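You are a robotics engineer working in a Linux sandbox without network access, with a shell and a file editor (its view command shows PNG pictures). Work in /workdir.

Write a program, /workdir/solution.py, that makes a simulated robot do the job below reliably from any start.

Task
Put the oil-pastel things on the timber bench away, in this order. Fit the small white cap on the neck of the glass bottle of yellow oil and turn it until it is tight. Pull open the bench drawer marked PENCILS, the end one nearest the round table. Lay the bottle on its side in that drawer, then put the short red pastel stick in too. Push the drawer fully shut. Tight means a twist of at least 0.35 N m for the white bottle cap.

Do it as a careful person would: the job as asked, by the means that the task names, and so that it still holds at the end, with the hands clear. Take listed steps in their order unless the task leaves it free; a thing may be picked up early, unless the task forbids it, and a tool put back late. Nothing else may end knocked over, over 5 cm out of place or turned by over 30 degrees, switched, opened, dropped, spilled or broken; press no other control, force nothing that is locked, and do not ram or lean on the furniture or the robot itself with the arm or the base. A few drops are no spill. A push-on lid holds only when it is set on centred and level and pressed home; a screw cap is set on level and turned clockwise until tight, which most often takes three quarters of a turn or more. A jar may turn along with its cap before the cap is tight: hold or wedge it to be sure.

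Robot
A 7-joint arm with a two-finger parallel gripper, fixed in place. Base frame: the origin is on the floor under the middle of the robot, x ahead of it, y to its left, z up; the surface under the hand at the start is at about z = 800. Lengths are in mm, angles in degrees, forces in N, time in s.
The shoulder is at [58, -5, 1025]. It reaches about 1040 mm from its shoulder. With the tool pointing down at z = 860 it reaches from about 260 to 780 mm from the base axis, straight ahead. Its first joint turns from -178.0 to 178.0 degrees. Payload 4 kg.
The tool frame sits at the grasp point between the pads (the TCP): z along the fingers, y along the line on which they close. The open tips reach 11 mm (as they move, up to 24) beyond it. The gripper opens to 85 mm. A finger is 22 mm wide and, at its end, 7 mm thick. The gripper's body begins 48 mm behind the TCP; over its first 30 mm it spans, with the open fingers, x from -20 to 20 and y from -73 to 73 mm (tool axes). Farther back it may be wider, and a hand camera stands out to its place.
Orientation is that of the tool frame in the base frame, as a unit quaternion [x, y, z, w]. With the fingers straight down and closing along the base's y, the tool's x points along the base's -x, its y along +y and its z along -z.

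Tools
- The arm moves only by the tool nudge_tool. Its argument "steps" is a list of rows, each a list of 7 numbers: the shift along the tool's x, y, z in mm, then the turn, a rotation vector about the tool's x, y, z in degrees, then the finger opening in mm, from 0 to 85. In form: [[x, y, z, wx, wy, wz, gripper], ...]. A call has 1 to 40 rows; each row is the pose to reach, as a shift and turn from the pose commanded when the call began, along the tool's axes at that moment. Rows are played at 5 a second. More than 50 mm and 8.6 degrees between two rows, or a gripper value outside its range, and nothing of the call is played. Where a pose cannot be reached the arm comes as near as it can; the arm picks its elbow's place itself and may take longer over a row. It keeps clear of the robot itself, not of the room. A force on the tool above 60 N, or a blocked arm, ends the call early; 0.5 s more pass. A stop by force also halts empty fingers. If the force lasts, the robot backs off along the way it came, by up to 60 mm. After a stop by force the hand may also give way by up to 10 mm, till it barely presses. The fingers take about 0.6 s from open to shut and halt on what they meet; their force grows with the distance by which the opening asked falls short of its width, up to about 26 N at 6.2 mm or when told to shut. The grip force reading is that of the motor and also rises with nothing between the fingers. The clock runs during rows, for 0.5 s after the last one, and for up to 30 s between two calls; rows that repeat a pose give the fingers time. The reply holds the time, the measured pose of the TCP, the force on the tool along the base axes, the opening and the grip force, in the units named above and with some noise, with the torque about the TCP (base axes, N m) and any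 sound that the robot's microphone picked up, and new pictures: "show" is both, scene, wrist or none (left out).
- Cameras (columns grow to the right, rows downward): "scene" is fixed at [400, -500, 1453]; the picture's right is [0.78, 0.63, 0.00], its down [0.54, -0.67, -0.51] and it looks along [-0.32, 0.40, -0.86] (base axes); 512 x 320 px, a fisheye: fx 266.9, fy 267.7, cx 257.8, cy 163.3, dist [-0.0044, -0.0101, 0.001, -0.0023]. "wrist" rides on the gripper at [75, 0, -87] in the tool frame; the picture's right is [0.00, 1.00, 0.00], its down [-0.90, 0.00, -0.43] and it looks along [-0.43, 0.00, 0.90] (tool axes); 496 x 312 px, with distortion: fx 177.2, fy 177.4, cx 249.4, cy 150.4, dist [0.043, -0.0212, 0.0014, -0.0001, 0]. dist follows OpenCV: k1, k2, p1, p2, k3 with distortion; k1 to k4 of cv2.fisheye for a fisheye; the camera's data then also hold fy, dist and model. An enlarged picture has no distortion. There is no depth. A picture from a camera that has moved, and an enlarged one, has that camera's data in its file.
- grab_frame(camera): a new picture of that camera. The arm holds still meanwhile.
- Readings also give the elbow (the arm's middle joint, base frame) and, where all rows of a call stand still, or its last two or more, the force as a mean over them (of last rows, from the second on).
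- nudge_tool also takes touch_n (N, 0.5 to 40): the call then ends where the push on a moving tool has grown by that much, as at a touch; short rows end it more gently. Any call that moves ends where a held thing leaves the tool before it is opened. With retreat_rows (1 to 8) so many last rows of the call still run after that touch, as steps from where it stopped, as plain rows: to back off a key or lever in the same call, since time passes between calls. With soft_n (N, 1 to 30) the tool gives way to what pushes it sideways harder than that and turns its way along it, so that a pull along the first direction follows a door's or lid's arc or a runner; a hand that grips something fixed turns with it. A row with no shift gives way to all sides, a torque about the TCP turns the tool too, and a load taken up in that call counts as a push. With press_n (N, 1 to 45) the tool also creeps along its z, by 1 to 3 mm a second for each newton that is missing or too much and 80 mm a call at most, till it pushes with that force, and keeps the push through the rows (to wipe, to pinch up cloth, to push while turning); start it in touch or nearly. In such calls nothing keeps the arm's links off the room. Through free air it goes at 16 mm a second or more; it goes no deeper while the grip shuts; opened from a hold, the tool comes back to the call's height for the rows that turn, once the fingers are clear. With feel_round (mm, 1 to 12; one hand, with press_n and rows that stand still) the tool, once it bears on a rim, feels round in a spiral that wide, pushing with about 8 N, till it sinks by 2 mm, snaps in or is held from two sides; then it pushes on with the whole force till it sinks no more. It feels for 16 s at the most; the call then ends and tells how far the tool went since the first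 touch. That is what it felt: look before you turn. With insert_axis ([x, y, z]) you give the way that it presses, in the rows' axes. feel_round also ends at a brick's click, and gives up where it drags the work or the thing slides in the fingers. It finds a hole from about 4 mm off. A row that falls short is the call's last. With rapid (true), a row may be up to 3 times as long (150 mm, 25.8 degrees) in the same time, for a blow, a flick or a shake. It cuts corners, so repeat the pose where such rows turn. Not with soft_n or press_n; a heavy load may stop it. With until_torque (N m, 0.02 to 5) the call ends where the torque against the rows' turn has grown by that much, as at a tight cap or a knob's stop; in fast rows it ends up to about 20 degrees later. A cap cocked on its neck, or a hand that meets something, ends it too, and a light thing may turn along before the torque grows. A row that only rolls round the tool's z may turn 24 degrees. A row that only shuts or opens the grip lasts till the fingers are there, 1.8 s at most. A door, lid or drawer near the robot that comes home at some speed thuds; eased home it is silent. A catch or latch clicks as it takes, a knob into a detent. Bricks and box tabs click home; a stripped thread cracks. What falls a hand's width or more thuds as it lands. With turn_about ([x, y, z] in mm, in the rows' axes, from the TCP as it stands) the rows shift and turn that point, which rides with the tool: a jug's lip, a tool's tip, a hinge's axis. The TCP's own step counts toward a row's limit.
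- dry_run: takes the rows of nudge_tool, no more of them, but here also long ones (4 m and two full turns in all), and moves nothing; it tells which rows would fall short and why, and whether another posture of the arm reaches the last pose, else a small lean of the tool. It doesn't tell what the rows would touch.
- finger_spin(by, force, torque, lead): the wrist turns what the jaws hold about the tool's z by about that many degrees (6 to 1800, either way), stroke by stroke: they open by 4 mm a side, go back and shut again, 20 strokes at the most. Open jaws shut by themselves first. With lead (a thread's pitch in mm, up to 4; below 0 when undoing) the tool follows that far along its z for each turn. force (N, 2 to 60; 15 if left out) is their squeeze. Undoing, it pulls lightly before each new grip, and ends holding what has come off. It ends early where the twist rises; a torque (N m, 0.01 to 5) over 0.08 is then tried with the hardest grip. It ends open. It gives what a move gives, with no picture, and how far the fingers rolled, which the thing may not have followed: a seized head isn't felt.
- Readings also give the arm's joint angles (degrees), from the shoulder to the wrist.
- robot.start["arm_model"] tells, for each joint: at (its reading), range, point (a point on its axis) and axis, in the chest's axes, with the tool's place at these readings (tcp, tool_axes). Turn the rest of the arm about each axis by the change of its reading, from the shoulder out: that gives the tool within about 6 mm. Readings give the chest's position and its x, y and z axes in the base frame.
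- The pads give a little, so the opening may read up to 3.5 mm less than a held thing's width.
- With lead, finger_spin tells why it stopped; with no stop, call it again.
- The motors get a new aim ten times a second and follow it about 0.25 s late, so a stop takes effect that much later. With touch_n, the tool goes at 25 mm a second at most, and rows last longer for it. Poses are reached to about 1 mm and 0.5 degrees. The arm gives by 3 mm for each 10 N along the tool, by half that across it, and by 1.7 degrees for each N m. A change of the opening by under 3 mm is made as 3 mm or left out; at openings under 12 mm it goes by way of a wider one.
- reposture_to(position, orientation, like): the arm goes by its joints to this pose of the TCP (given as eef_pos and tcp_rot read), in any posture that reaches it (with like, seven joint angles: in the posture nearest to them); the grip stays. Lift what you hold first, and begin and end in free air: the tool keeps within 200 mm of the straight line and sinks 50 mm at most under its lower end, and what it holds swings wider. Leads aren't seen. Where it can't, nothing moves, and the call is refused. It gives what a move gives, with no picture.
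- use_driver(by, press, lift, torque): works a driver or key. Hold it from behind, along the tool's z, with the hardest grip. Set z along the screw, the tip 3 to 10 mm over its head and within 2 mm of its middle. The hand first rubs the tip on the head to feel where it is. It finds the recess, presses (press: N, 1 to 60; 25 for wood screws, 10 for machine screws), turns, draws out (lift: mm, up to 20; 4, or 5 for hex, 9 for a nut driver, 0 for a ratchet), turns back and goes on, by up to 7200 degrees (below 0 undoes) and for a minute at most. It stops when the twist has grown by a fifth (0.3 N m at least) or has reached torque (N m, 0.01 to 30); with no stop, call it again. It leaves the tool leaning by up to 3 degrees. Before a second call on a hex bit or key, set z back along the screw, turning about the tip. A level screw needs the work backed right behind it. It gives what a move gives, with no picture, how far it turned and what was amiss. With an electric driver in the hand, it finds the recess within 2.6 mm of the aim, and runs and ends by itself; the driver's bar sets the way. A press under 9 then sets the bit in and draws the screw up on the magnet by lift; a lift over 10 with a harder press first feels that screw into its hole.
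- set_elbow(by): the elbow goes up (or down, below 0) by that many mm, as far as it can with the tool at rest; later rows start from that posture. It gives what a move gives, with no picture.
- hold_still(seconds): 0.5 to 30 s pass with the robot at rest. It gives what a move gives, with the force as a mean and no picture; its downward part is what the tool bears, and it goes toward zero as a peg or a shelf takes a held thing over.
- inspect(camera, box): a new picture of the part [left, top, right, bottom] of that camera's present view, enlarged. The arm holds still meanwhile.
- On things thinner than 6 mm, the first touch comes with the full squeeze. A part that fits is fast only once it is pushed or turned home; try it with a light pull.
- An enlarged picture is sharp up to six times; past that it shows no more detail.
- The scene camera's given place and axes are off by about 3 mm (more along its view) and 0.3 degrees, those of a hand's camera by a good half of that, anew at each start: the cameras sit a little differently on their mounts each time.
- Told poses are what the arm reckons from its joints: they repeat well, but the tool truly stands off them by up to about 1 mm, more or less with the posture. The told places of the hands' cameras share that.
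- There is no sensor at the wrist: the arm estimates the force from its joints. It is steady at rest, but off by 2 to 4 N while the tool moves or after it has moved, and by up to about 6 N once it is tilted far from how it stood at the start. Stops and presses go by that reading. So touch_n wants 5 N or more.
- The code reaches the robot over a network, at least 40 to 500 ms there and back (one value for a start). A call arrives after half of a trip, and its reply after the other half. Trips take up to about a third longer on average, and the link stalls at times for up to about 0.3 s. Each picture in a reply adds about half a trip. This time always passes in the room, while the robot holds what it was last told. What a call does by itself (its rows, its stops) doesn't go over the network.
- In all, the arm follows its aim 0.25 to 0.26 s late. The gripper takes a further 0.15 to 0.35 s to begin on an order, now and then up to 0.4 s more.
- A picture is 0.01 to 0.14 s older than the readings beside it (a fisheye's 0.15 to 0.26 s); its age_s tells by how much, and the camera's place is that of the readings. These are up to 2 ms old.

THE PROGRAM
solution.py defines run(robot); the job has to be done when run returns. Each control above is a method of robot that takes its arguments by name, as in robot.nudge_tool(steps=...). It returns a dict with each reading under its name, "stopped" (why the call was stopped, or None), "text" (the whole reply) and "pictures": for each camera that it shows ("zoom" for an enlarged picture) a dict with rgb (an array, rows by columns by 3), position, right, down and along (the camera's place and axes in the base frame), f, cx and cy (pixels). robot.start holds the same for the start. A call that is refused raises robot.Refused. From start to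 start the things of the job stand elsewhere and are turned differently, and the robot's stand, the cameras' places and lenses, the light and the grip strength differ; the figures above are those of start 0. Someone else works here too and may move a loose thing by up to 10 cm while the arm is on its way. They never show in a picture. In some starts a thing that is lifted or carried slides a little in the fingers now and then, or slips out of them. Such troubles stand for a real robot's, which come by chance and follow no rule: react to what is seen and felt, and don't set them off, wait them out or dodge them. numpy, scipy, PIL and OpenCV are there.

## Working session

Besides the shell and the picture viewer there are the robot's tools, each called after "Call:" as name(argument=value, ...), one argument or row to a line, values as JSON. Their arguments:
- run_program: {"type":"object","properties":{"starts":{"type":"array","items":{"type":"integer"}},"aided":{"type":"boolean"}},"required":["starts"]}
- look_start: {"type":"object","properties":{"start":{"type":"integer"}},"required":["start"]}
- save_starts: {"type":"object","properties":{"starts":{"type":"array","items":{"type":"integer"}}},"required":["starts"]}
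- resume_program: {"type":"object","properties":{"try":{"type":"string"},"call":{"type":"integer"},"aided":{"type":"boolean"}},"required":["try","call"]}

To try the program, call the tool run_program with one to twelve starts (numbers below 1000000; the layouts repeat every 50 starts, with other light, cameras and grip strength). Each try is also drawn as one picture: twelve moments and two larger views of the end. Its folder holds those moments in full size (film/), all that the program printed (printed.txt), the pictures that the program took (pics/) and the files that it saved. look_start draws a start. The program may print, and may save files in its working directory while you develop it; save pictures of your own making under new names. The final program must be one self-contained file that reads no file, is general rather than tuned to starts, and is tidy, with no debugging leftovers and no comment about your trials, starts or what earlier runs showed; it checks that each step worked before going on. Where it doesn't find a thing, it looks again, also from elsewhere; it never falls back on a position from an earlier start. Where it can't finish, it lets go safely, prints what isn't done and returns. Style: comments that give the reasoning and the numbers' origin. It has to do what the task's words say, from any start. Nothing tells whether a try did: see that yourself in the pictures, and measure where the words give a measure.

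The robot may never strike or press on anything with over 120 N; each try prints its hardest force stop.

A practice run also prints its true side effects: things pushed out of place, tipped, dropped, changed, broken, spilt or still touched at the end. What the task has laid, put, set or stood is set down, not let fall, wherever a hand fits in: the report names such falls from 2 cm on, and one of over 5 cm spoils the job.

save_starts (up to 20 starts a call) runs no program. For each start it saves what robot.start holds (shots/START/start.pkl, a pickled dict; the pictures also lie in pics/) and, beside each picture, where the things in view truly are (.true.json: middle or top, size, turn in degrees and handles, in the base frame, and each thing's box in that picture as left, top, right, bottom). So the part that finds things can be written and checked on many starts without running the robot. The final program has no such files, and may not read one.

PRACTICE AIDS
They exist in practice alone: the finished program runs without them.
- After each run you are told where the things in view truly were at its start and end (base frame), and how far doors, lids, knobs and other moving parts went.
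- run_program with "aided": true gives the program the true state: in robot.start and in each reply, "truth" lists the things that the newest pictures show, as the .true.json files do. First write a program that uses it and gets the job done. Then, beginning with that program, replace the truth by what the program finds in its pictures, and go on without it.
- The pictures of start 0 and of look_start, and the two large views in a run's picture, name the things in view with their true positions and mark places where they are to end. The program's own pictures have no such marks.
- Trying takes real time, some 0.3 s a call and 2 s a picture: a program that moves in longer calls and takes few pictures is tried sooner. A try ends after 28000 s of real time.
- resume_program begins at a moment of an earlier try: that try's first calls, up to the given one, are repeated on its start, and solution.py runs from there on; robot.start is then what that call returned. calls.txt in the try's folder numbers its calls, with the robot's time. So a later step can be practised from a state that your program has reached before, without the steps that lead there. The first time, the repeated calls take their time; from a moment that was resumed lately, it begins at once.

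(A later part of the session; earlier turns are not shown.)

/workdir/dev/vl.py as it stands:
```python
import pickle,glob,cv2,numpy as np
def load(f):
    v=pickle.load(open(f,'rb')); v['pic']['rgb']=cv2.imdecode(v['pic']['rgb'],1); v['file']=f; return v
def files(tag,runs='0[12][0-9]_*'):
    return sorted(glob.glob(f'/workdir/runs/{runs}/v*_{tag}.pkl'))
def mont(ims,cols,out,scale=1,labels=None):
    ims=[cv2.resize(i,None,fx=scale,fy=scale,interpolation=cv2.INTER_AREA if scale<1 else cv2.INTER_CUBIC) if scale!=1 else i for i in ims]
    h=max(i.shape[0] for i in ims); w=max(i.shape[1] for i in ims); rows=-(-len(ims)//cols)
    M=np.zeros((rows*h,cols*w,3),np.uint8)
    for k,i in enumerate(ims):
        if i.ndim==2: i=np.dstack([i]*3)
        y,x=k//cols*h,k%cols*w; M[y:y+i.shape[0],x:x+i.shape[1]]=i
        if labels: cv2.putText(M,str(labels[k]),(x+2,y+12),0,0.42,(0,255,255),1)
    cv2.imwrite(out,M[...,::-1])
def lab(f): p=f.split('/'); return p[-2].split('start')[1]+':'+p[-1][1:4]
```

```bash
cd /workdir; sed -n 1,400p dev/parts/d_job.py
```

```text
# ---------------------------------------------------------------- the job

HOVER_Z = 1020.0                  # the finger tips pass 40 mm over the bottle
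CAP_CARRY_Z = 995.0               # the held cap's rim passes 25 mm over the neck
BOTTLE_CARRY_Z = 896.0            # its foot swings 30 mm over the bench as it is tipped
NEAREST_SPOT = 480.0              # from the shoulder
LOW_GRIP_HEIGHT = 38.0            # held so low, the open bottle can't be tripped by its foot rubbing on the bench
LIFTING_REACH = 900.0             # at 990 the shoulder is too weak for the full bottle, so it is drawn in as it rises
UPRIGHT_REACH = {"bottle": 660.0, "cap": 700.0, "pastel": 700.0}      # with the hand upright over it
PULL = (190.0, 300.0)             # less leaves no room for bottle and hand; the runners end at 340
HALFWAY = 100.0                   # from here on the hand may stand steeply over the handle
HANDLE_OPENING = 36.0
FINGER_TIP, FINGER_HALF_WIDTH = 24.0, 11.0
STANDOFF = {"cap": 70.0, "pastel": 70.0, "bottle": 100.0}
# Points of the bench frame to look at, and from how far round to the side.
VIEWPOINTS = [(250, -280, 0), (420, -230, 25), (160, -480, -25), (130, -130, -40), (300, -300, 50)]

# Nothing but friction keeps the bottle from turning along with its cap: the
# wrist torque shows 0.0116 N m for each newton on its foot, 4 of them its own.
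# So 44 N on the cap hold it up to 0.55 N m, and beyond that it slips, which
# spares the thread.  The pads can't pass that much on; the palm can.
TIGHT = 0.35
RUN_DOWN_PRESS, TIGHTEN_PRESS = 10.0, 44.0
RUN_DOWN_TURN = 270.0             # the cap seats about 245 degrees after it is set on
PALM = 49.0                       # behind the TCP
NECK_PLAY = 1.5                   # how far off the neck's axis the cap still goes on


def pinch_pose(thing, heading, pitch, roll=0.0):
    """A grasp of a low thing: the lowest corner of the shut fingers ends
    2.5 mm over what the thing lies on, beside the thing's middle."""
    sin, cos = np.sin(np.radians(pitch)), np.cos(np.radians(pitch))
    position = at_height(thing.middle, thing.floor + 2.5 + FINGER_TIP * sin + FINGER_HALF_WIDTH * cos)
    return tool_pose(position - FINGER_HALF_WIDTH * cos * level(heading), heading, pitch, roll)


class Job:
    def __init__(self, robot):
        self.hand = Hand(robot)
        self.planner = self.hand.planner
        self.eyes = Eyes(self.hand)
        self.bench = None             # the bench frame, once it is found
        self.things = {}              # where each was last seen
        self.pulled = 0.0             # how far the drawer is out
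        self.capped = False
        self.setbacks = 0             # tries at the present step that didn't work
        self.moves = Counter()        # how often each thing was moved to make way for that step
        self.random = np.random.default_rng(0)

    # ---- what is where

    @property
    def inward(self):
        """The heading in which the drawer shuts."""
        return heading_of(self.bench[:3, 0])

    def reach(self, point):
        return apart(point, self.planner.shoulder)

    def bearing(self, point):
        return heading_of(point - self.planner.shoulder)

    def handle(self, pulled):
        return to_base(self.bench, (HANDLE_X - pulled, DRAWER_Y, HANDLE_Z))

    def drawer_parts(self, pulled):
        frame = self.bench @ make_pose((-pulled, DRAWER_Y, 0), np.eye(3))
        inner, low = FRONT_X + FRONT_THICKNESS, DRAWER_FLOOR_Z - 10
        return [box(frame, (FRONT_X, -FRONT_HALF_WIDTH, low), (inner, FRONT_HALF_WIDTH, DRAWER_TOP_Z)),
                box(frame, (inner, -DRAWER_HALF_WIDTH - 14, low), (400, -DRAWER_HALF_WIDTH, 745)),
                box(frame, (inner, DRAWER_HALF_WIDTH, low), (400, DRAWER_HALF_WIDTH + 14, 745))]

    def obstacles(self, but=None, drawer=True):
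        """The furniture, and all loose things but the one that is handled."""
        found = [box(self.bench, (0, -BENCH_LENGTH, 0), (BENCH_DEPTH, 0, BENCH_Z)),
                 box(self.bench, (CLUTTER_X, -BENCH_LENGTH, 0), (BENCH_DEPTH, CLUTTER_Y, 820)),      # canvases
                 box(self.bench, (530, -BENCH_LENGTH, 0), (BENCH_DEPTH, -460, 880)),     # boards
                 box(self.bench, (480, -BENCH_LENGTH, 0), (BENCH_DEPTH, -950, 1080)),    # paint bottles
                 box(self.bench, (-100, 230, 0), (2000, 2000, 900))]                     # chairs, round table
        if drawer and self.pulled > 0:
            found += self.drawer_parts(self.pulled)
        for name, thing in self.things.items():
            if name != but and (drawer or thing.on_top):
                found.append(rod(*thing.ends(), thing.radius + (8 if name == "bottle" else 0)))
        return found

    def travel(self, posture):
        """Change posture high over the bench, where it doesn't matter what was moved on it."""
        if self.bench is None:
            below = box(np.eye(4), (-2000, -2000, 0), (2000, 2000, 900))
            obstacles = [below]
        else:
            obstacles = self.obstacles() + [box(self.bench, (0, -BENCH_LENGTH, 0), (BENCH_DEPTH, 0, 975))]
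        self.hand.travel(posture, obstacles)

    def hover(self, pose, z=HOVER_Z):
        """A pose high over another, drawn toward the robot as far as the arm needs."""
        pose = raised_to(pose, max(z, pose[2, 3]))
        wrist = backed(pose, WRIST_BEHIND_TCP)[:3, 3] - self.planner.shoulder
        excess = np.hypot(*wrist[:2]) - np.sqrt(max((WRIST_REACH[1] - 25) ** 2 - wrist[2] ** 2, 0))
        return shifted(pose, -max(excess, 0) * level(heading_of(wrist)))

    def way_in(self, grasp, standoff):
        near = backed(grasp, standoff)
        return [self.hover(near), near, grasp]

    def way_out(self, pose, standoff):
        return self.way_in(pose, standoff)[::-1]

    def choose(self, plans, but=None, drawer=True):
        """The more setbacks there were, the less it keeps to the same plan."""
        plans = [plan._replace(cost=plan.cost + self.random.uniform(0, 5 * self.setbacks)) for plan in plans]
        return self.planner.choose(plans, self.obstacles(but, drawer), self.hand.joints)

    def repeat(self, step):
        """Try a step until it tells that it is done."""
        self.setbacks, self.moves = 0, Counter()
        for _ in range(15):
            try:
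                if step():
                    return
            except Slipped:
                self.let_go()
                # What slipped may have pushed other things about.
                self.things = {name: thing for name, thing in self.things.items() if not thing.on_top}
        raise Stuck("a step kept going wrong")

    # ---- looking

    def find_bench(self):
        """Look round from above, since the robot may stand at any side of the corner;
        then check seams and edges from over the top, where nothing but the ground lies beyond them."""
        views = []
        side = 1 if self.bearing(self.hand.position) > 0 else -1
        # True edges mostly score 0.6 to 0.8, but only 0.3 where a shadow splits the top or the ground has its
        # colour.  A low score is believed only after a look from more sides.
        for bearings, height, enough in (((60, 0, -60), 1200, 0.35), ((-90, -30, 30, 90), 1280, 0.25),
                                         ((120, 45, -45, -120), 1130, 0.15)):
            for bearing in side * np.array(bearings):
                position = at_height(self.planner.shoulder + 460 * level(bearing), height)
                choice = self.planner.choose([Plan([tool_pose(position, bearing, 56)], 85.0)], [], self.hand.joints)
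                if choice:
                    self.travel(choice[1])
                    views.append(self.eyes.view())
            if views:
                self.bench = rough_bench(views)
                for x, y, swing in VIEWPOINTS[0], VIEWPOINTS[3]:
                    if self.look_from_above(to_base(self.bench, (x, y, BENCH_Z)), swing):
                        bench, score = fit_bench(self.eyes.view(), self.bench)
                        if score > enough:
                            self.bench = bench
                            return
            self.bench = None
        raise Stuck("the bench wasn't found")

    def look_from_above(self, target, side, height=480.0):
        """Put the camera over the near side of a point, with that point well above the fingers in its picture."""
        plans = []
        for slant, swing in itertools.product((20, 28, 36, 44, 12), (0, -15, 15)):
            heading = self.bearing(target) + side + swing
            # The camera looks 25.5 degrees under the fingers' line; the point is to lie 14 over its axis.
            pose = tool_pose(np.zeros(3), heading, 90 - slant + 14 - 25.5)
            camera = target + height * (UP - np.tan(np.radians(slant)) * level(heading))
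            pose = placed(pose, camera - pose[:3, :3] @ CAMERA_IN_TOOL)
            plans.append(Plan([pose], 85.0, 0.3 * abs(slant - 20) + 0.2 * abs(swing)))
        choice = self.choose(plans)
        if choice:
            self.travel(choice[1])
        return bool(choice)

    def guesses(self, name):
        """How and where a thing may lie.  One that slipped may have fallen over, or into the drawer."""
        usual = Thing(name, np.zeros(3), lying=name == "pastel", capped=self.capped)
        top = to_base(self.bench, [(x, y, BENCH_Z) for x in range(4, 640, 4) for y in range(-800, -3, 4)
                                   if x < CLUTTER_X + 20 or y > CLUTTER_Y - 20])
        found = [(usual.resting_on(BENCH_Z), top)]
        if self.pulled > 0:
            lying = usual._replace(lying=True)
            found.append((lying.resting_on(DRAWER_FLOOR_Z), self.drawer_spots(lying.radius, 60)))
            if not usual.lying:
                found.append((lying.resting_on(BENCH_Z), top[::3]))
        return found

    def need(self, *names):
        """Search for those of the things whose place isn't known: from one
        viewpoint after another, first in whole pictures, then part by part."""
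        viewpoints = list(VIEWPOINTS)
        if self.pulled > 0:
            viewpoints.insert(1, (-self.pulled / 2, DRAWER_Y, 0))
        for enlarged, (x, y, side) in itertools.product((False, True), viewpoints):
            target = to_base(self.bench, (x, y, BENCH_Z))
            if set(names) - set(self.things) and self.look_from_above(target, side):
                for centre in disc(target, 150, 150) if enlarged else [target]:
                    view = self.eyes.zoom(centre, 250) if enlarged else self.eyes.view()
                    for name in sorted(set(names) - set(self.things)):
                        thing = self.eyes.find(view, self.guesses(name))
                        if thing:
                            self.things[name] = thing
        if set(names) - set(self.things):
            raise Stuck("not found: " + ", ".join(sorted(set(names) - set(self.things))))

    def look_again(self, name, supposed):
        """See a thing anew from where the hand is; gives how far it is from where it was supposed."""
        seen = self.eyes.find_again(self.things.pop(name))
        if seen is None:
            return np.inf
        self.things[name] = seen
        return supposed.change_to(seen)

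    # ---- picking up and setting down

    def pick(self, name, choice, width):
        """Play a plan's first three poses and take hold of the thing.

        It is looked at again on the way, since someone may have moved it.  Gives it
        as it lay, or None, with the hand back up, if that didn't work.  From then on
        its place counts as unknown, so that it is searched for should it slip.
        """
        plan, posture = choice
        high, near, grasp = plan.poses[:3]
        planned = self.things[name]
        self.travel(posture)
        self.hand.grip(plan.opening)
        if self.look_again(name, planned) > 25:
            self.setbacks += name not in self.things
            return None
        near = planned.carry_along(near, self.things[name])
        self.hand.go(near)
        if self.look_again(name, planned) < 30:
            grasp = planned.carry_along(grasp, self.things[name])
            near = backed(grasp, STANDOFF[name])
            self.hand.go(near, backed(grasp, 0.55 * STANDOFF[name]), speed=100)
            if self.look_again(name, self.things[name]) < 8 and not self.hand.feel(grasp, speed=25):
                self.hand.settle(grasp)
                if abs(self.hand.grip(0) - width) < 5:
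                    self.hand.trail = [self.hand.pose]
                    return self.things.pop(name)
                self.hand.grip(plan.opening)
        self.hand.go(near, high)
        self.setbacks += 1
        return None

    def set_down(self, pose, opening):
        """Lower what is held until it bears, also if it slid in the fingers, and let go.
        A touch that comes early may be a flicker of the force reading, and is tried again, firmer."""
        for force in (6, 12):
            if not self.hand.feel(shifted(pose, -45 * UP), force, speed=12):
                raise Stuck("nothing was felt under the held thing")
            if self.hand.position[2] < pose[2, 3] + 5:
                break
        self.hand.grip(opening)

    def let_go(self):
        """Take what is still carried back the way it came and set it down; then clear off."""
        trail = self.hand.trail
        opening = min(85, self.hand.width + 26)
        if trail and self.hand.grip(0) > 5:       # the fingers take a moment to shut on nothing
            self.hand.go(*trail[:0:-1], speed=120, within=8)
            if self.hand.width > 5:
                self.set_down(trail[0], opening)
        self.hand.grip(opening)
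        self.hand.go(*self.way_out(self.hand.pose, 40)[1:], speed=120)

    def well_placed(self, thing):
        """Within the upright hand's reach, and off the bench's edges."""
        x, y, _ = to_local(self.bench, thing.middle)
        return NEAREST_SPOT - 40 < self.reach(thing.middle) < UPRIGHT_REACH[thing.name] and x > 40 and y < -40

    def free_spots(self, name):
        """Some places on the bench, with their costs, that the upright hand reaches: away
        from the edges and the other things, and not in the hand's way to those."""
        grid = [(x, y, BENCH_Z) for x in range(50, 460, 15) for y in range(-640, -49, 15) if x < 260 or y > -400]
        spots = to_base(self.bench, grid)
        reach = np.linalg.norm((spots - self.planner.shoulder)[:, :2], axis=1)
        way = np.linalg.norm(spots - at_height(self.things[name].middle, BENCH_Z), axis=1)
        fit = (reach > NEAREST_SPOT) & (reach < UPRIGHT_REACH[name] - 12) & (way > 25 + 50 * self.moves[name])
        costs = (0.04 * np.abs(reach - 585) + 0.015 * way
                 + 0.12 * np.maximum(0, 100 - np.abs(grid)[:, :2].min(axis=1)))
        for other in self.things.values():
            if other.name != name and other.on_top:
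                foot = at_height(other.middle, BENCH_Z)
                gap = np.linalg.norm(spots - foot, axis=1)
                fit &= gap > 95
                costs += 0.1 * np.maximum(0, 170 - gap)
                if name == "bottle" and other.name == "cap" and self.reach(foot) > UPRIGHT_REACH["cap"]:
                    costs += 0.15 * np.maximum(0, 200 - rod(at_height(self.planner.shoulder, BENCH_Z), foot, 0)(spots))
        chosen = []
        while fit.any() and len(chosen) < 10:
            best = np.argmin(np.where(fit, costs, np.inf))
            chosen.append((costs[best], spots[best]))
            fit &= np.linalg.norm(spots - spots[best], axis=1) > 40
        return chosen

    def moving_plans(self, name):
        """A thing is carried just over the bench, and higher only where something lies between."""
        thing = self.things[name]
        foot = at_height(thing.middle, BENCH_Z)
        others = [other for other in self.things.values() if other.name != name and other.on_top]
        drag = max(0, self.reach(foot) - LIFTING_REACH) if name == "bottle" else 0
        plans, grasps = [], self.grasps(name, LOW_GRIP_HEIGHT)
        for cost, spot in self.free_spots(name):
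            track = rod(foot, spot, thing.footprint + 12)
            crossed = {other.name for other in others if track(at_height(other.middle, BENCH_Z)) < other.footprint}
            if crossed and drag > 0:
                continue
            lift = 36.0 if crossed else 14.0
            for grasp, swing in itertools.product(grasps, (0, -30, 30)):
                begin = grasp.poses[0]
                change = wrapped(self.bearing(spot) - self.bearing(foot)) + swing
                rotation = turn("z", change)
                moved = thing._replace(middle=at_height(spot, thing.middle[2]), heading=thing.heading + change)
                end = make_pose(spot + rotation @ (begin[:3, 3] - foot), rotation @ begin[:3, :3])
                way_in, way_out = self.way_in(begin, STANDOFF[name]), self.way_out(end, STANDOFF[name])
                lifted, over = shifted(begin, lift * UP + drag * unit(spot - foot)), shifted(end, lift * UP)
                arch = way_in[1::-1] + way_out[:0:-1] if "bottle" in crossed else []
                total = cost + grasp.cost + 0.05 * abs(swing) + 0.5 * lift + 5 * len(arch)
                plans.append(Plan([*way_in, lifted, *arch, over, *way_out], grasp.opening, total, (grasp.note, moved)))
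        return plans

    def move_on_bench(self, choice):
        """Play a plan whose note holds a thing's width and the thing as it is to end; tells whether it was taken."""
        plan = choice[0]
        width, moved = plan.note
        if not self.pick(moved.name, choice, width):
            return False
        begin, lifted, *way, end, back, high = plan.poses[2:]
        self.hand.go(shifted(self.hand.pose, (lifted - begin)[:3, 3]), speed=60, within=8)
        self.hand.go(*way, speed=110, spin=25, within=8)
        self.set_down(end, plan.opening)
        self.things[moved.name] = moved
        self.hand.go(back, speed=120)
        self.hand.go(high)
        return True

    def rearrange(self, name):
        """Move a thing to a better place.  Where there is no way, or that hasn't helped, another may be in the way."""
        wanted = self.things[name]
        done = self.moves if self.well_placed(wanted) else {**self.moves, name: 0}
        on_top = [thing for thing in self.things.values() if thing.on_top]
        on_top.sort(key=lambda thing: (done.get(thing.name, 0), apart(thing.middle, wanted.middle)))
        for thing in on_top:
            choice = self.choose(self.moving_plans(thing.name), but=thing.name)
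            if choice:
                self.moves[thing.name] += self.move_on_bench(choice)
                return
        raise Stuck(f"the {name} is out of reach")

    def grasps(self, name, height=BOTTLE_GRIP_HEIGHT):
        """Ways to take a thing, each a plan of one pose with the width of a good hold.
        A standing bottle is taken at that height over its foot."""
        thing = self.things[name]
        bearing = self.bearing(thing.middle)
        found = []
        if name == "bottle" and thing.lying:
            middle = thing.middle + (BOTTLE_GRIP_HEIGHT - thing.length / 2) * level(thing.heading)
            for lean in (0, 15, -15, 29, -29, 45, -45):
                pose = backed(tool_pose(middle, thing.heading, 90 + lean), 3)
                found.append(Plan([pose], 85.0, 0.1 * abs(lean), 2 * BOTTLE_RADIUS))
        elif name == "bottle":
            # From the side, so that a quarter turn lays it down with the hand above it.
            for pitch, swing in itertools.product((15, 22, 29), range(-75, 76, 15)):
                middle = at_height(thing.middle, thing.floor + height)
                pose = backed(tool_pose(middle, bearing + swing, pitch), 3)
                found.append(Plan([pose], 85.0, 0.06 * abs(swing) + 0.2 * abs(pitch - 22), 2 * BOTTLE_RADIUS))
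        elif not thing.lying:
            for pitch, swing in itertools.product((80, 70, 60, 50, 40, 30), range(-90, 91, 30)):
                found.append(Plan([pinch_pose(thing, bearing + swing, pitch)], 60.0,
                                  0.15 * (90 - pitch) + 0.03 * abs(swing), 2 * CAP_RADIUS))
        else:
            for pitch, quarter in itertools.product((80, 70, 60, 50, 40, 32, 25, 20), (0, 90, 180, 270)):
                by_ends = quarter % 180 > 0
                width = thing.length if by_ends else 2 * thing.radius
                # Fingers that close on a slim thing turn it straight; a stout one would stick by its corners.
                slim = name == "pastel" and not by_ends
                for skew in (0, -15, 15, -30, 30, -45, 45) if slim else (0, -8, 8):
                    heading = thing.heading + quarter + skew
                    swing = abs(wrapped(heading - bearing))
                    if swing < 100:
                        cost = 0.15 * (90 - pitch) + 0.02 * swing + 0.25 * abs(skew) + 6 * by_ends
                        opening = min(85.0, width + 30 + 0.8 * abs(skew))
                        # Wide apart, the finger tips reach some 6 mm less far than when shut.
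                        pose = backed(pinch_pose(thing, heading, pitch), -5 if width > 50 else 0)
                        found.append(Plan([pose], opening, cost, width))
        return self.planner.sift(found, self.obstacles(name))

    # ---- step 1: the cap

    def capping_plans(self):
        cap, bottle = self.things["cap"], self.things["bottle"]
        plans = []
        for roll, more in itertools.product(range(-180, 180, 20), (0, -60, -120)):
            grasp = pinch_pose(cap, self.bearing(cap.middle), 90, roll)
            over = placed(rolled(grasp, more), at_height(bottle.middle, CAP_CARRY_Z))
            poses = self.way_in(grasp, STANDOFF["cap"]) + [backed(grasp, 40), self.hover(grasp, CAP_CARRY_Z), over]
            for stroke in (180, 300):
                turns = [rolled(over, stroke * part / 3) for part in (1, 2, 3)]
                plans.append(Plan(poses + turns, 60.0, 0.02 * abs(more) + 0.04 * (300 - stroke), stroke))
        return plans
```

```bash
cd /workdir; sed -n 400,770p dev/parts/d_job.py
```

```text
        return plans

    def righting_plans(self):
        """Ways to move a fallen cap and tip it away from the hand, by 75 degrees; it topples the rest of a
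        quarter turn.  That lays an inverted cap on its side, and the same once more stands it up."""
        cap = self.things["cap"]
        plans = []
        for plan in self.moving_plans("cap"):
            *way, over, end, _, _ = plan.poses
            grasp, (width, moved) = way[2], plan.note
            heading, pitch = heading_and_pitch(end)
            if width == 2 * CAP_RADIUS and pitch < 55:
                end = tool_pose(end[:3, 3] + 10 * UP, heading, pitch + 75)
                tipped = Thing("cap", to_base(end, to_local(grasp, cap.middle)), heading + 180, not cap.lying)
                # A lying cap is to be met from the side of its top, so that had best face the robot.
                cost = (40 * (grasp[:3, 2] @ level(cap.heading) > 0) if cap.lying
                        else 0.15 * abs(wrapped(heading - self.bearing(moved.middle))))
                poses = [*way, raised_to(end, over[2, 3] + 10), *self.way_out(end, 40)]
                plans.append(Plan(poses, plan.opening, plan.cost + cost, (width, tipped.resting_on(BENCH_Z))))
        return plans

    def cap_bottle(self):
        self.need("bottle", "cap", "pastel")
        if not self.well_placed(self.things["bottle"]):
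            self.rearrange("bottle")
            return False
        fallen = self.things["cap"].fallen
        choice = self.choose(self.righting_plans() if fallen else self.capping_plans(), but="cap")
        if choice is None:
            self.rearrange("cap")
            return False
        if fallen:
            self.move_on_bench(choice)
            self.setbacks += 1
            return False
        cap = self.pick("cap", choice, 2 * CAP_RADIUS)
        if not cap:
            return False
        held = to_local(self.hand.pose, cap.middle)
        self.hand.go(*choice[0].poses[3:6])
        if self.look_again("bottle", self.things["bottle"]) > 25 or not self.set_cap_on(held):
            self.let_go()
            self.things["cap"] = cap
            self.setbacks += 1
            return False
        self.run_cap_down(choice[0].note)
        # The torque is read to about 0.06 N m, so a close result is followed by another go.
        torque = 0.0
        for margin in (0.08, 0.06, 0.03, 0, 0, 0):
            torque = max(torque, self.tighten_cap())
            if torque >= TIGHT + margin:
                break
        else:
            raise Stuck("the cap didn't get tight")
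        self.capped = True
        self.things["bottle"] = self.things["bottle"]._replace(capped=True).resting_on(BENCH_Z)
        self.hand.go(raised_to(self.hand.pose, CAP_CARRY_Z), self.hover(self.hand.pose))
        return True

    def set_cap_on(self, held):
        """Lower the cap, which is held at that point of the tool frame, onto the neck; tells
        whether it went on.  Where it lands on the rim it is lifted and tried at the likeliest
        place that is left: sliding it about would tip the bottle."""
        upright = tool_pose(np.zeros(3), heading_of(self.hand.pose[:3, 0]), 90)
        bottle = self.things["bottle"]
        above = at_height(bottle.middle, BENCH_Z + BOTTLE_HEIGHT + CAP_HEIGHT / 2 + 12)
        self.hand.go(placed(upright, above - upright[:3, :3] @ held))
        places = disc(np.zeros(3), 6, 0.5)
        fits = 1 / (1 + np.exp(4 * (np.linalg.norm(places[:, None] - places, axis=-1) - NECK_PLAY)))
        chance = (1 + np.sum(places ** 2, axis=1) / 4) ** -2.5
        for _ in range(10):
            cap, mouth = self.eyes.cap_and_neck(Thing("cap", to_base(self.hand.pose, held)), bottle)
            if cap is None or mouth is None:
                break
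            held = to_local(self.hand.pose, cap)
            on_rim = mouth + CAP_HEIGHT / 2 * UP - upright[:3, :3] @ held
            aim = placed(upright, on_rim + places[np.argmax(fits @ chance)])
            self.hand.settle(shifted(aim, 5 * UP))
            touched = self.hand.feel(shifted(aim, -24 * UP), speed=12)
            landed = self.hand.position - on_rim
            if touched and landed[2] < -9:        # it sinks by 15 mm onto the thread
                self.hand.trail = []
                return True
            chance *= 1 - 0.9 * fits[np.argmin(np.linalg.norm(places - at_height(landed, 0), axis=1))]
            self.hand.go(raised_to(self.hand.pose, on_rim[2] + 9))
        return False

    def run_cap_down(self, stroke):
        """Turn the cap between the pads till it seats; the bottle then turns along."""
        left = RUN_DOWN_TURN
        while True:
            self.hand.press(RUN_DOWN_PRESS)
            self.hand.twist(min(stroke, left), 45, press_n=RUN_DOWN_PRESS)
            self.hand.press(1, rows=8)
            pose = self.hand.pose
            self.hand.grip(85)
            left -= stroke
            if left <= 0:
                return
            self.hand.twist(-stroke, 70)
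            self.hand.settle(rolled(pose, -stroke))
            self.hand.grip(0)

    def tighten_cap(self):
        """Press the palm on the cap and turn; gives the torque that was reached."""
        pose = self.hand.pose
        on_cap = tool_pose(at_height(pose[:3, 3], BENCH_Z + CAPPED_HEIGHT - PALM), heading_of(pose[:3, 0]), 90)
        self.hand.go(rolled(shifted(on_cap, 18 * UP), -65), speed=80)
        # The force readings have an offset, so the same steps are made in free air first.
        idle = np.mean([self.hand.turn_step(4) for _ in range(4)], axis=0)
        self.hand.settle(placed(self.hand.pose, on_cap[:3, 3] + 12 * UP))
        if not self.hand.feel(shifted(self.hand.pose, -22 * UP), speed=15):
            raise Stuck("the cap wasn't felt on the bottle")
        # The arm sags outward as it presses, which would lever the bottle onto its
        # rim.  Giving way by 0.4 mm a newton takes that push off again.
        load, given, torques = idle, np.zeros(3), []
        for force, angle in [(16, 0), (24, 0), (32, 0), (39, 0), (TIGHTEN_PRESS, 0)] + [(TIGHTEN_PRESS, 4)] * 9:
            way = 0.4 * at_height(load - idle, 0)
            load = self.hand.turn_step(angle, way, press_n=force)
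            given += way
            torques.append(load[2] - idle[2])
        self.hand.turn_step(0, -given, rows=14, press_n=1)
        self.hand.go(placed(self.hand.pose, on_cap[:3, 3] + 30 * UP), speed=60)
        return np.mean(torques[-5:])

    # ---- steps 2 and 5: the drawer

    def handle_choice(self, now, then):
        """A way to take the bar, between a finger above and one below it, and to
        slide the drawer from one opening to another."""
        out = -self.bench[:3, 0]
        grasps = []
        for pitch, swing, roll in itertools.product((20, 30, 40, 50, 60, 68), (0, -15, 15, -30, 30), (-90, 90)):
            grasp = tool_pose(self.handle(now), self.inward, pitch, roll)
            # The bar lies in the pads' plane however the hand swings about its closing line.
            # It is held 11 mm from the tips, which so stay clear of the drawer's front.
            grasp = backed(make_pose(grasp[:3, 3], grasp[:3, :3] @ turn("y", swing)), 11)
            grasps.append(Plan([grasp], HANDLE_OPENING, 0.12 * abs(swing) + 0.15 * abs(pitch - 35)))
        plans = [plan._replace(poses=self.way_in(plan.poses[0], 60)
                               + self.way_out(shifted(plan.poses[0], (then - now) * out), 60), note=then)
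                 for plan in self.planner.sift(grasps, self.drawer_parts(now))]
        return self.choose(plans, drawer=False)

    def longest_pull(self):
        """How far the drawer can come out, clear of the robot's own plate, and be shut again."""
        edge = np.linspace((FRONT_X, DRAWER_Y - FRONT_HALF_WIDTH, 720), (FRONT_X, DRAWER_Y + FRONT_HALF_WIDTH, 720), 34)
        for pull in np.arange(PULL[1], PULL[0] - 1, -10):
            if (PLATE(to_base(self.bench, edge - (pull, 0, 0))).min() > 18
                    and self.handle_choice(HALFWAY, pull) and self.handle_choice(pull + 5, HALFWAY)):
                return pull
        raise Stuck("there is no room to open the drawer")

    def see_handle(self):
        """Gives the handle's place, or None.  While the drawer is untouched this near
        look corrects the bench frame; later it tells how far the drawer is out."""
        seen = self.eyes.find_handle(self.bench, self.handle(self.pulled))
        if seen is not None:
            inward = self.bench[:3, 0]
            out = (self.handle(self.pulled) - seen) @ inward
            if self.pulled == 0 and abs(out) < 15:
                self.bench = shifted(self.bench, -out * inward)
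            else:
                self.pulled = max(self.pulled + out, 0.0)
        return seen

    def take_handle(self, goal):
        """Grip the handle so as to slide the drawer to the goal or, where no one grip
        does for all the way, to halfway.  Gives that opening, or None if it didn't work."""
        choice = self.handle_choice(self.pulled, goal)
        if choice is None and abs(self.pulled - HALFWAY) > 30:
            choice = self.handle_choice(self.pulled, HALFWAY)
        if choice is None:
            raise Stuck("the drawer's handle is out of reach")
        plan, posture = choice
        high, near, grasp = plan.poses[:3]
        expected = self.handle(self.pulled)
        self.travel(posture)
        self.hand.opening = HANDLE_OPENING
        self.hand.go(near)
        seen = self.see_handle()
        if seen is None and self.setbacks >= 2:
            # The sun may bleach the front from all sides.  The bar is then felt for where this bench has it.
            seen = expected
        if seen is not None and apart(seen, expected) < 30:
            grasp = shifted(grasp, seen - expected)
            self.hand.go(backed(grasp, 40))
            if not self.hand.feel(grasp, speed=25) and abs(self.hand.grip(0) - HANDLE_WIDTH) < 5:
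                return plan.note
            self.hand.grip(HANDLE_OPENING)
        self.hand.go(near, high)
        self.setbacks += 1
        return None

    def slide_drawer(self, goal):
        """Slide the drawer toward an opening, and look where it ends; tells whether it came up against a stop."""
        stop = self.take_handle(goal)
        if stop is None:
            return False
        inward, begin = self.bench[:3, 0], self.hand.pose
        end = shifted(begin, (self.pulled - stop) * inward)
        # The hand gives way to the runners.  The last bit home is eased, until the stop is felt.
        self.hand.move(end if stop > 0 else shifted(end, -15 * inward), speed=100, soft_n=10)
        home = stop == 0 and self.hand.feel(shifted(end, 25 * inward), force=12, speed=5)
        self.pulled += (begin[:3, 3] - self.hand.position) @ inward
        self.hand.grip(HANDLE_OPENING)
        _, near, high = self.way_out(self.hand.pose, 60)
        self.hand.go(near)
        self.see_handle()
        self.hand.go(high)
        return home

    def open_drawer(self):
        pull = self.longest_pull()
        self.slide_drawer(pull)
        return self.pulled > pull - 15

    def shut_drawer(self):
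        # Two looks at the handle from different sides may differ by some 6 mm.
        return self.slide_drawer(0.0) and self.pulled < 8

    # ---- steps 3 and 4: into the drawer

    def drawer_spots(self, margin, count=9):
        """Points on the floor of the drawer's open part."""
        front, side = FRONT_X + FRONT_THICKNESS - self.pulled, DRAWER_HALF_WIDTH - margin
        grid = itertools.product(np.linspace(front + margin, -margin, count),
                                 DRAWER_Y + np.linspace(-side, side, count + 2), [DRAWER_FLOOR_Z])
        return to_base(self.bench, list(grid))

    def stays_where_it_fell(self, name, choice):
        """What has slipped into the drawer is taken again and put in its place, unless the hand can't get at it."""
        return not self.things[name].on_top and (choice is None or self.setbacks > 2)

    def laying_poses(self, lean):
        """Tool poses that have the bottle lying in the drawer, if the fingers lean that much toward its foot."""
        walls = self.obstacles("bottle")
        found = []
        for spot, swing in itertools.product(self.drawer_spots(48), range(0, 360, 30)):
            heading = self.inward + swing
            middle = spot + BOTTLE_RADIUS * UP
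            # Balls for its foot, shoulder and cap; the rims at both ends stand out of theirs.
            heights = np.array([BOTTLE_RADIUS, 107, CAPPED_HEIGHT - CAP_RADIUS])
            axis = middle + np.outer(heights - BOTTLE_GRIP_HEIGHT, level(heading))
            gaps = distance_from(walls, axis) - (BOTTLE_RADIUS + 6, BOTTLE_RADIUS, CAP_RADIUS + 7)
            if gaps.min() > 10:
                # Along the drawer it doesn't roll when that is shut; at one side it leaves room for the pastel.
                # Room beyond its foot is for the case that it slides in the fingers on the way.
                aside = abs(to_local(self.bench, middle)[1] - DRAWER_Y)
                spare = distance_from(walls, axis[0] - 35 * level(heading)) - BOTTLE_RADIUS
                cost = (0.1 * abs(wrapped(swing, 180)) + 0.15 * max(0, 65 - aside)
                        + 0.5 * max(0, 25 - gaps.min()) + 0.25 * max(0, 8 - spare))
                pose = backed(tool_pose(middle, heading, 90 + lean), 3)
                found.append(Plan([pose, raised_to(pose, BOTTLE_CARRY_Z)], 85.0, cost, heading))
        return self.planner.sift(found, walls)

    def bottle_plans(self):
        plans, lays = [], {}
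        for grasp in self.grasps("bottle"):
            begin = grasp.poses[0]
            heading, pitch = heading_and_pitch(begin)
            tip = 0 if self.things["bottle"].lying else 90
            if pitch not in lays:
                lays[pitch] = self.laying_poses(pitch + tip - 90)[:30]
            for lay in lays[pitch]:
                end, over = lay.poses
                lifted = raised_to(begin, BOTTLE_CARRY_Z)
                # Should it slide down on the way, its foot would sweep along what lies under its track.
                track = rod(lifted[:3, 3], over[:3, 3], BOTTLE_RADIUS)
                gap = track(at_height(self.things["pastel"].middle, BOTTLE_CARRY_Z))
                cost = grasp.cost + lay.cost + 0.15 * max(0, 50 - gap)
                short = wrapped(lay.note - heading)
                for change in (short, short - np.copysign(360, short)):
                    if abs(change) < 215:
                        turning = [tool_pose(lifted[:3, 3] + part * (over[:3, 3] - lifted[:3, 3]),
                                             heading + part ** 2 * change, pitch + tip * np.sin(np.pi / 2 * part))
                                   for part in (0.25, 0.5, 0.75)]
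                        high = self.hover(tool_pose(over[:3, 3], lay.note, 90))       # from here all of it shows
                        poses = self.way_in(begin, STANDOFF["bottle"]) + [lifted, *turning, over, end, over, high]
                        plans.append(Plan(poses, 85.0, cost + 0.02 * abs(change), lay.note))
        return plans

    def lay_bottle(self):
        """It is in once it has borne on the drawer's floor, still held at its full width."""
        self.need("bottle", "pastel")
        choice = self.choose(self.bottle_plans(), but="bottle")
        if self.stays_where_it_fell("bottle", choice):
            return True
        if choice is None:
            self.rearrange("bottle")
            return False
        bottle = self.pick("bottle", choice, 2 * BOTTLE_RADIUS)
        if not bottle:
            return False
        *way, end, over, high = choice[0].poses[4:]
        gripped = self.hand.pose
        for poses, speed in ([raised_to(gripped, BOTTLE_CARRY_Z)], 100), (way, 200):
            self.hand.go(*poses, speed=speed, within=8)
            # Held far above its centre of mass it would swing down, or its foot would meet the drawer's rim.
            if not bottle.lying and self.eyes.sag(bottle, gripped) > 10:
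                raise Slipped()
        if self.hand.feel(shifted(end, 35 * UP), force=12, speed=25):
            raise Slipped()
        self.set_down(end, 85)
        heading = choice[0].note
        middle = backed(end, -3)[:3, 3] + (CAPPED_HEIGHT / 2 - BOTTLE_GRIP_HEIGHT) * level(heading)
        laid = Thing("bottle", middle, heading, lying=True, capped=True)
        self.hand.go(over, high)
        # It may roll a little, and the pastel is to go beside it.
        self.things["bottle"] = self.eyes.find_again(laid) or laid
        return True

    def pastel_plans(self):
        pastel = self.things["pastel"]
        obstacles = self.obstacles("pastel")
        plans = []
        for pitch in (90, 75, 60):
            ends = []
            for spot, heading in itertools.product(self.drawer_spots(38), self.inward + np.arange(0, 360, 30)):
                lying = pastel._replace(middle=spot + PASTEL_WIDTH / 2 * UP, heading=heading)
                gap = distance_from(obstacles, np.linspace(*lying.ends(), 5)).min()
                if gap > 20:
                    pose = pinch_pose(lying, heading, pitch)
                    ends.append(Plan([pose, raised_to(pose, 870)], 36.0, 0.2 * max(0, 60 - gap), lying))
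            ends = self.planner.sift(ends, obstacles)
            for heading, end in itertools.product((pastel.heading, pastel.heading + 180), ends[:130]):
                grasp = pinch_pose(pastel, heading, pitch)
                over = raised_to(end.poses[0], 870)
                poses = [*self.way_in(grasp, STANDOFF["pastel"]), raised_to(grasp, 860),
                         over, end.poses[0], over, self.hover(over)]
                change = abs(wrapped(end.note.heading - heading))
                plans.append(Plan(poses, 36.0, end.cost + 0.2 * (90 - pitch) + 0.02 * change, end.note))
        return plans

    def put_pastel(self):
        self.need("pastel")
        choice = self.choose(self.pastel_plans(), but="pastel")
        if self.stays_where_it_fell("pastel", choice):
            return True
        if choice is None:
            self.rearrange("pastel")
            return False
        if not self.pick("pastel", choice, PASTEL_WIDTH):
            return False
        *way, end, over, high = choice[0].poses[3:]
        self.hand.go(*way, shifted(end, 15 * UP))
        self.set_down(end, 30)
        self.hand.go(shifted(end, 70 * UP))
        self.things["pastel"] = choice[0].note
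        seen = self.look_again("pastel", choice[0].note) < 60
        self.hand.go(over, high)
        self.setbacks += not seen
        return seen


def run(robot):
    job = Job(robot)
    steps = [("capping the bottle", job.cap_bottle), ("opening the drawer", job.open_drawer),
             ("laying the bottle in the drawer", job.lay_bottle), ("putting the pastel in", job.put_pastel),
             ("shutting the drawer", job.shut_drawer)]
    try:
        job.find_bench()
        while steps:
            job.repeat(steps[0][1])
            steps.pop(0)
    except (Stuck, robot.Refused) as trouble:
        print(f"Stopped: {trouble}. Not done: {', '.join(name for name, _ in steps)}.")
        try:
            job.let_go()
        except (Stuck, Slipped, robot.Refused):
            print("The hand couldn't be taken clear.")
```

```bash
cd /workdir/dev; cat t56.py; cat ends.py; python ends.py 046 "close_look<find_again<lay_bottle" "close_look<find_again<look_again<put_pastel"
```

```text
import pickle,numpy as np
np.set_printoptions(precision=2,suppress=True,linewidth=150)
D=pickle.load(open('/tmp/d55_0.pkl','rb'))+pickle.load(open('/tmp/d55_1.pkl','rb'))
for name in 'bottle','bottleC','cap':
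  for ly in False,True:
    T=[d for d in D if d[1:4]==(name,ly,'T')]; F=[d for d in D if d[1:4]==(name,ly,'F')]
    print(name,ly,len(T),len(F))
    for k in D[0][4]:
        if T and F: print('  ',k,np.sort([d[4][k] for d in T])[np.minimum([0,1,2,4,8,16],len(T)-1)],np.median([d[4][k] for d in T]).round(2),'F',np.sort([d[4][k] for d in F])[::-1][:6],np.median([d[4][k] for d in F]).round(2))
from vl import *
import sys,re
ims=[];labs=[]
for d in sorted(glob.glob('/workdir/runs/%s_*'%sys.argv[1])):
    log=open(d+'/log.txt').read().split('\n')
    for key in sys.argv[2:]:
        hit=[i for i,l in enumerate(log) if l.endswith(key) and 'PIC zoom' in l]
        if not hit: continue
        i=hit[-1]; n=int(log[i].split()[0]); v=load(glob.glob(f'{d}/v{n:03d}_*')[0])
        m=re.search(r'score (\S+)',log[i+1]); ims.append(cv2.resize(v['pic']['rgb'],(310,195),interpolation=cv2.INTER_AREA)); labs.append(lab(v['file'])+' '+(m.group(1) if m else ''))
mont(ims,4,'/workdir/view/m.png',1,labs)
```

View /workdir/view/m.png

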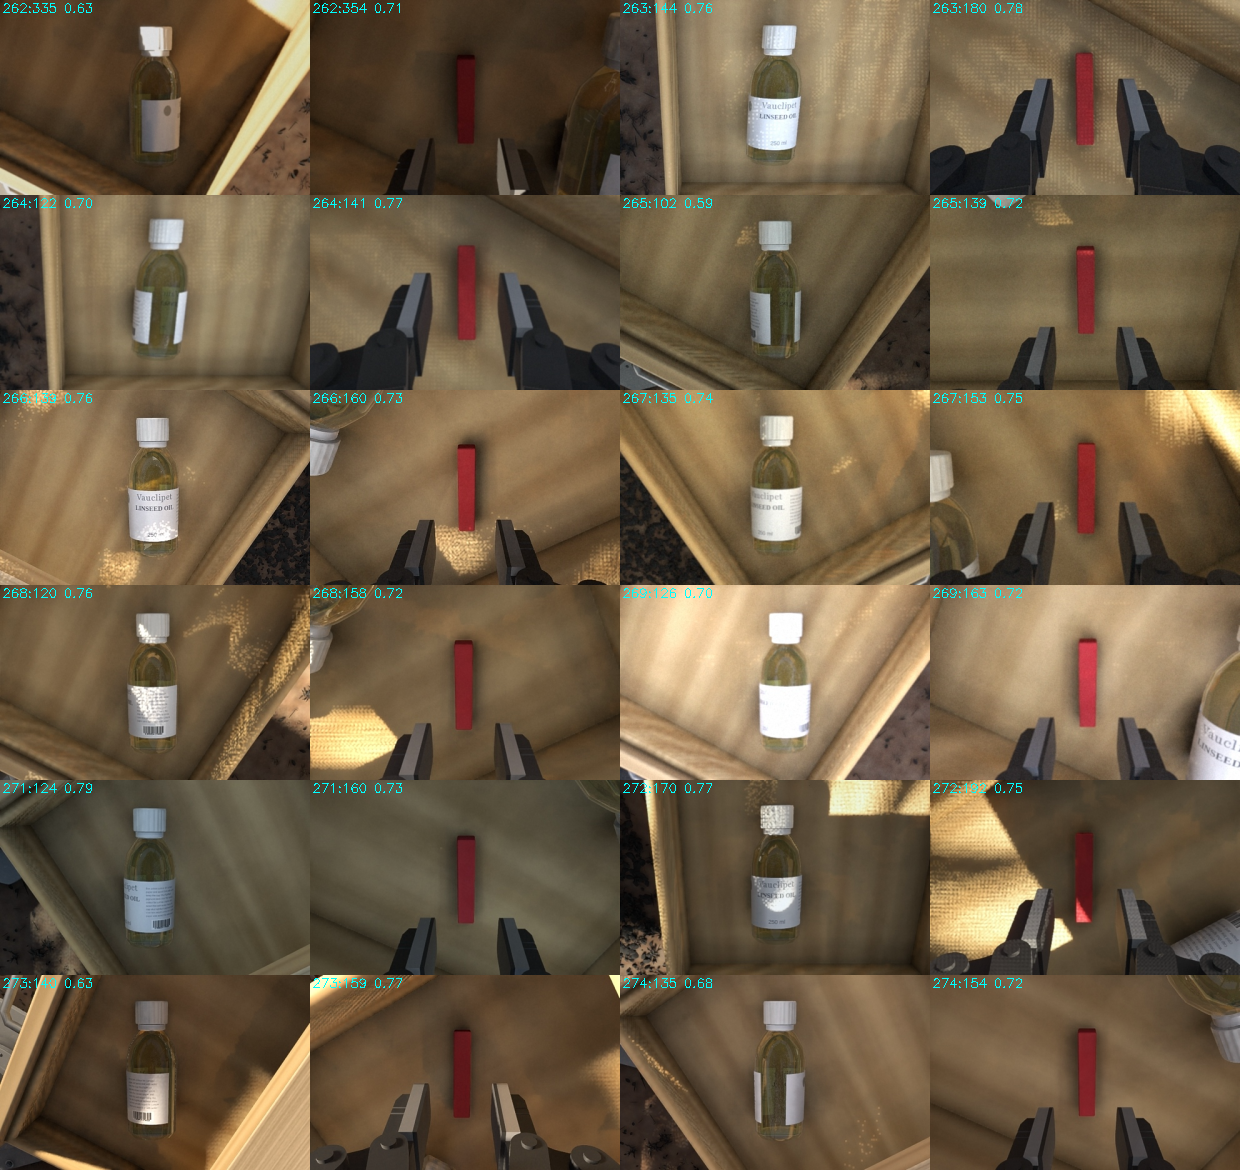

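```bash
cd /workdir/dev; cat t55.py; python t56.py
```

```text
from t6 import *
import re,sys
MODE=[None]
def rate2(view, thing, shifts, reach, outline=None):
    middles, headings = thing.shift_by(shifts); angles = np.radians(headings)
    axes = np.column_stack([np.cos(angles), np.sin(angles), 0 * angles]) if thing.lying else UP
    parts=[BODY, CAPPED_TOP if thing.capped else RING] if thing.name=='bottle' else [LYING_CAP if thing.lying else CAP]
    W=np.array([p[:,8].sum() for p in parts]); W=W/W.sum()
    S=np.array([[view.edge_score(im,*lay_out(view,p,middles-thing.length/2*axes,axes),reach) for im in (view.white,view.hue)] for p in parts])
    m=MODE[0]
    if m=='A': return W@S[:,0]
    if m=='B': return np.einsum('p,pin->in',W,S).max(0)
    if m=='C': return W[0]*S[0,0]+W[1]*S[1].max(0) if len(W)>1 else S[0].max(0)
    if m=='D': return W@S.max(1)
    if m=='E': return W[0]*S[0,0]+W[1]*S[1,1] if len(W)>1 else S[0,1]
g['rate']=rate2
rows=[]; rng=np.random.default_rng(0)
ds=sorted(glob.glob('/workdir/runs/03[5-9]_*')+glob.glob('/workdir/runs/04*'))
for d in ds[int(sys.argv[1])::2]:
    if not glob.glob(d+'/log.txt'): continue
    L=open(d+'/log.txt').read().split('\n'); looks=[]
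    for i,l in enumerate(L):
        m=re.match(r'  LOOK (bottle|cap) \[(.*?)\] (\S+) (\S*) ?score (\S+) change (\S+)',l)
        if m:
            n=int(L[i-1].split()[0]); looks.append((n,m[1],np.array(m[2].split(),float),float(m[3]),'lying' in m[4],float(m[5]),L[i-1]))
    for n,name,mid,h,ly,sc,where in looks:
        others=[o for o in looks if o[1]==name and o[0]!=n and o[4]==ly and o[5]>0.42 and 'find_again' in o[6]]
        near=min([np.linalg.norm(o[2]-mid) for o in others]+[999])
        if (near<8 or sc>0.55) and not (ly and name=='bottle' and mid[2]>800 and '047' not in d): kind='T'
        elif 'find<' in where and near>40 and mid[2]>800: kind='F'
        else: continue
        if kind=='T' and sc>0.55 and n%6: continue
        fs=glob.glob(f'{d}/v{n:03d}_*')
        if not fs: continue
        v=load(fs[0]); view=V(v); view.hue=3*view.plain; th=Thing(name,mid,h,ly,v['capped'])
        jobs=[(kind,th)]+[('F',th._replace(middle=th.middle+65*level(rng.uniform(0,360))))]*(kind=='T' and not ly)
        for kind,th in jobs:
            out={}
            for k in 'ABCDE':
                MODE[0]=k; out[k]=float(fit(view,th)[1] if kind=='T' else max(s for _,s in scan(view,th,disc(th.middle,16),1)))
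            rows.append((d[14:].replace('_start',':')+f':{n}',name+'C'*(name=='bottle' and v['capped']),ly,kind,out))
pickle.dump(rows,open(f'/tmp/d55_{sys.argv[1]}.pkl','wb'))
bottle False 140 182
   A [0.38 0.39 0.39 0.41 0.44 0.5 ] 0.63 F [0.32 0.32 0.29 0.29 0.29 0.29] 0.15
   B [0.39 0.39 0.4  0.41 0.44 0.51] 0.63 F [0.32 0.32 0.29 0.29 0.29 0.29] 0.15
   C [0.38 0.39 0.39 0.41 0.44 0.5 ] 0.63 F [0.32 0.31 0.3  0.29 0.29 0.29] 0.15
   D [0.4  0.4  0.41 0.42 0.44 0.51] 0.63 F [0.32 0.32 0.31 0.29 0.29 0.29] 0.15
   E [0.16 0.19 0.23 0.33 0.37 0.41] 0.57 F [0.31 0.3  0.29 0.27 0.27 0.27] 0.13
bottle True 0 0
bottleC False 138 143
   A [0.28 0.31 0.33 0.36 0.4  0.44] 0.54 F [0.28 0.27 0.22 0.22 0.2  0.2 ] 0.11
   B [0.34 0.35 0.37 0.4  0.42 0.45] 0.54 F [0.28 0.27 0.24 0.22 0.22 0.2 ] 0.11
   C [0.33 0.35 0.37 0.38 0.4  0.43] 0.54 F [0.28 0.27 0.24 0.22 0.22 0.22] 0.12
   D [0.34 0.35 0.37 0.39 0.43 0.46] 0.54 F [0.28 0.28 0.24 0.23 0.22 0.22] 0.12
   E [0.21 0.29 0.29 0.33 0.37 0.4 ] 0.5 F [0.24 0.23 0.22 0.22 0.21 0.2 ] 0.11
bottleC True 29 23
   A [0.52 0.52 0.54 0.56 0.6  0.66] 0.64 F [0.57 0.57 0.55 0.51 0.47 0.44] 0.38
   B [0.52 0.53 0.54 0.59 0.61 0.66] 0.64 F [0.57 0.57 0.55 0.51 0.47 0.44] 0.38
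   C [0.52 0.52 0.54 0.56 0.61 0.66] 0.64 F [0.57 0.57 0.55 0.51 0.47 0.44] 0.38
   D [0.52 0.53 0.54 0.6  0.61 0.66] 0.64 F [0.57 0.57 0.55 0.51 0.47 0.44] 0.38
   E [0.52 0.52 0.53 0.56 0.6  0.68] 0.64 F [0.56 0.55 0.55 0.47 0.44 0.43] 0.37
cap False 127 181
   A [0.34 0.44 0.45 0.46 0.48 0.51] 0.72 F [0.35 0.34 0.34 0.33 0.31 0.31] 0.14
   B [0.34 0.44 0.45 0.46 0.48 0.51] 0.72 F [0.35 0.34 0.34 0.33 0.31 0.31] 0.14
   C [0.34 0.44 0.45 0.46 0.48 0.51] 0.72 F [0.35 0.34 0.34 0.33 0.31 0.31] 0.14
   D [0.34 0.44 0.45 0.46 0.48 0.51] 0.72 F [0.35 0.34 0.34 0.33 0.31 0.31] 0.14
   E [0.33 0.38 0.39 0.42 0.45 0.47] 0.61 F [0.32 0.3  0.29 0.28 0.26 0.26] 0.09
cap True 2 83
   A [0.72 0.76 0.76 0.76 0.76 0.76] 0.74 F [0.53 0.51 0.5  0.49 0.49 0.49] 0.38
   B [0.72 0.76 0.76 0.76 0.76 0.76] 0.74 F [0.53 0.51 0.5  0.49 0.49 0.49] 0.38
   C [0.72 0.76 0.76 0.76 0.76 0.76] 0.74 F [0.53 0.51 0.5  0.49 0.49 0.49] 0.38
   D [0.72 0.76 0.76 0.76 0.76 0.76] 0.74 F [0.53 0.51 0.5  0.49 0.49 0.49] 0.38
   E [0.63 0.67 0.67 0.67 0.67 0.67] 0.65 F [0.47 0.45 0.43 0.43 0.43 0.43] 0.32
```

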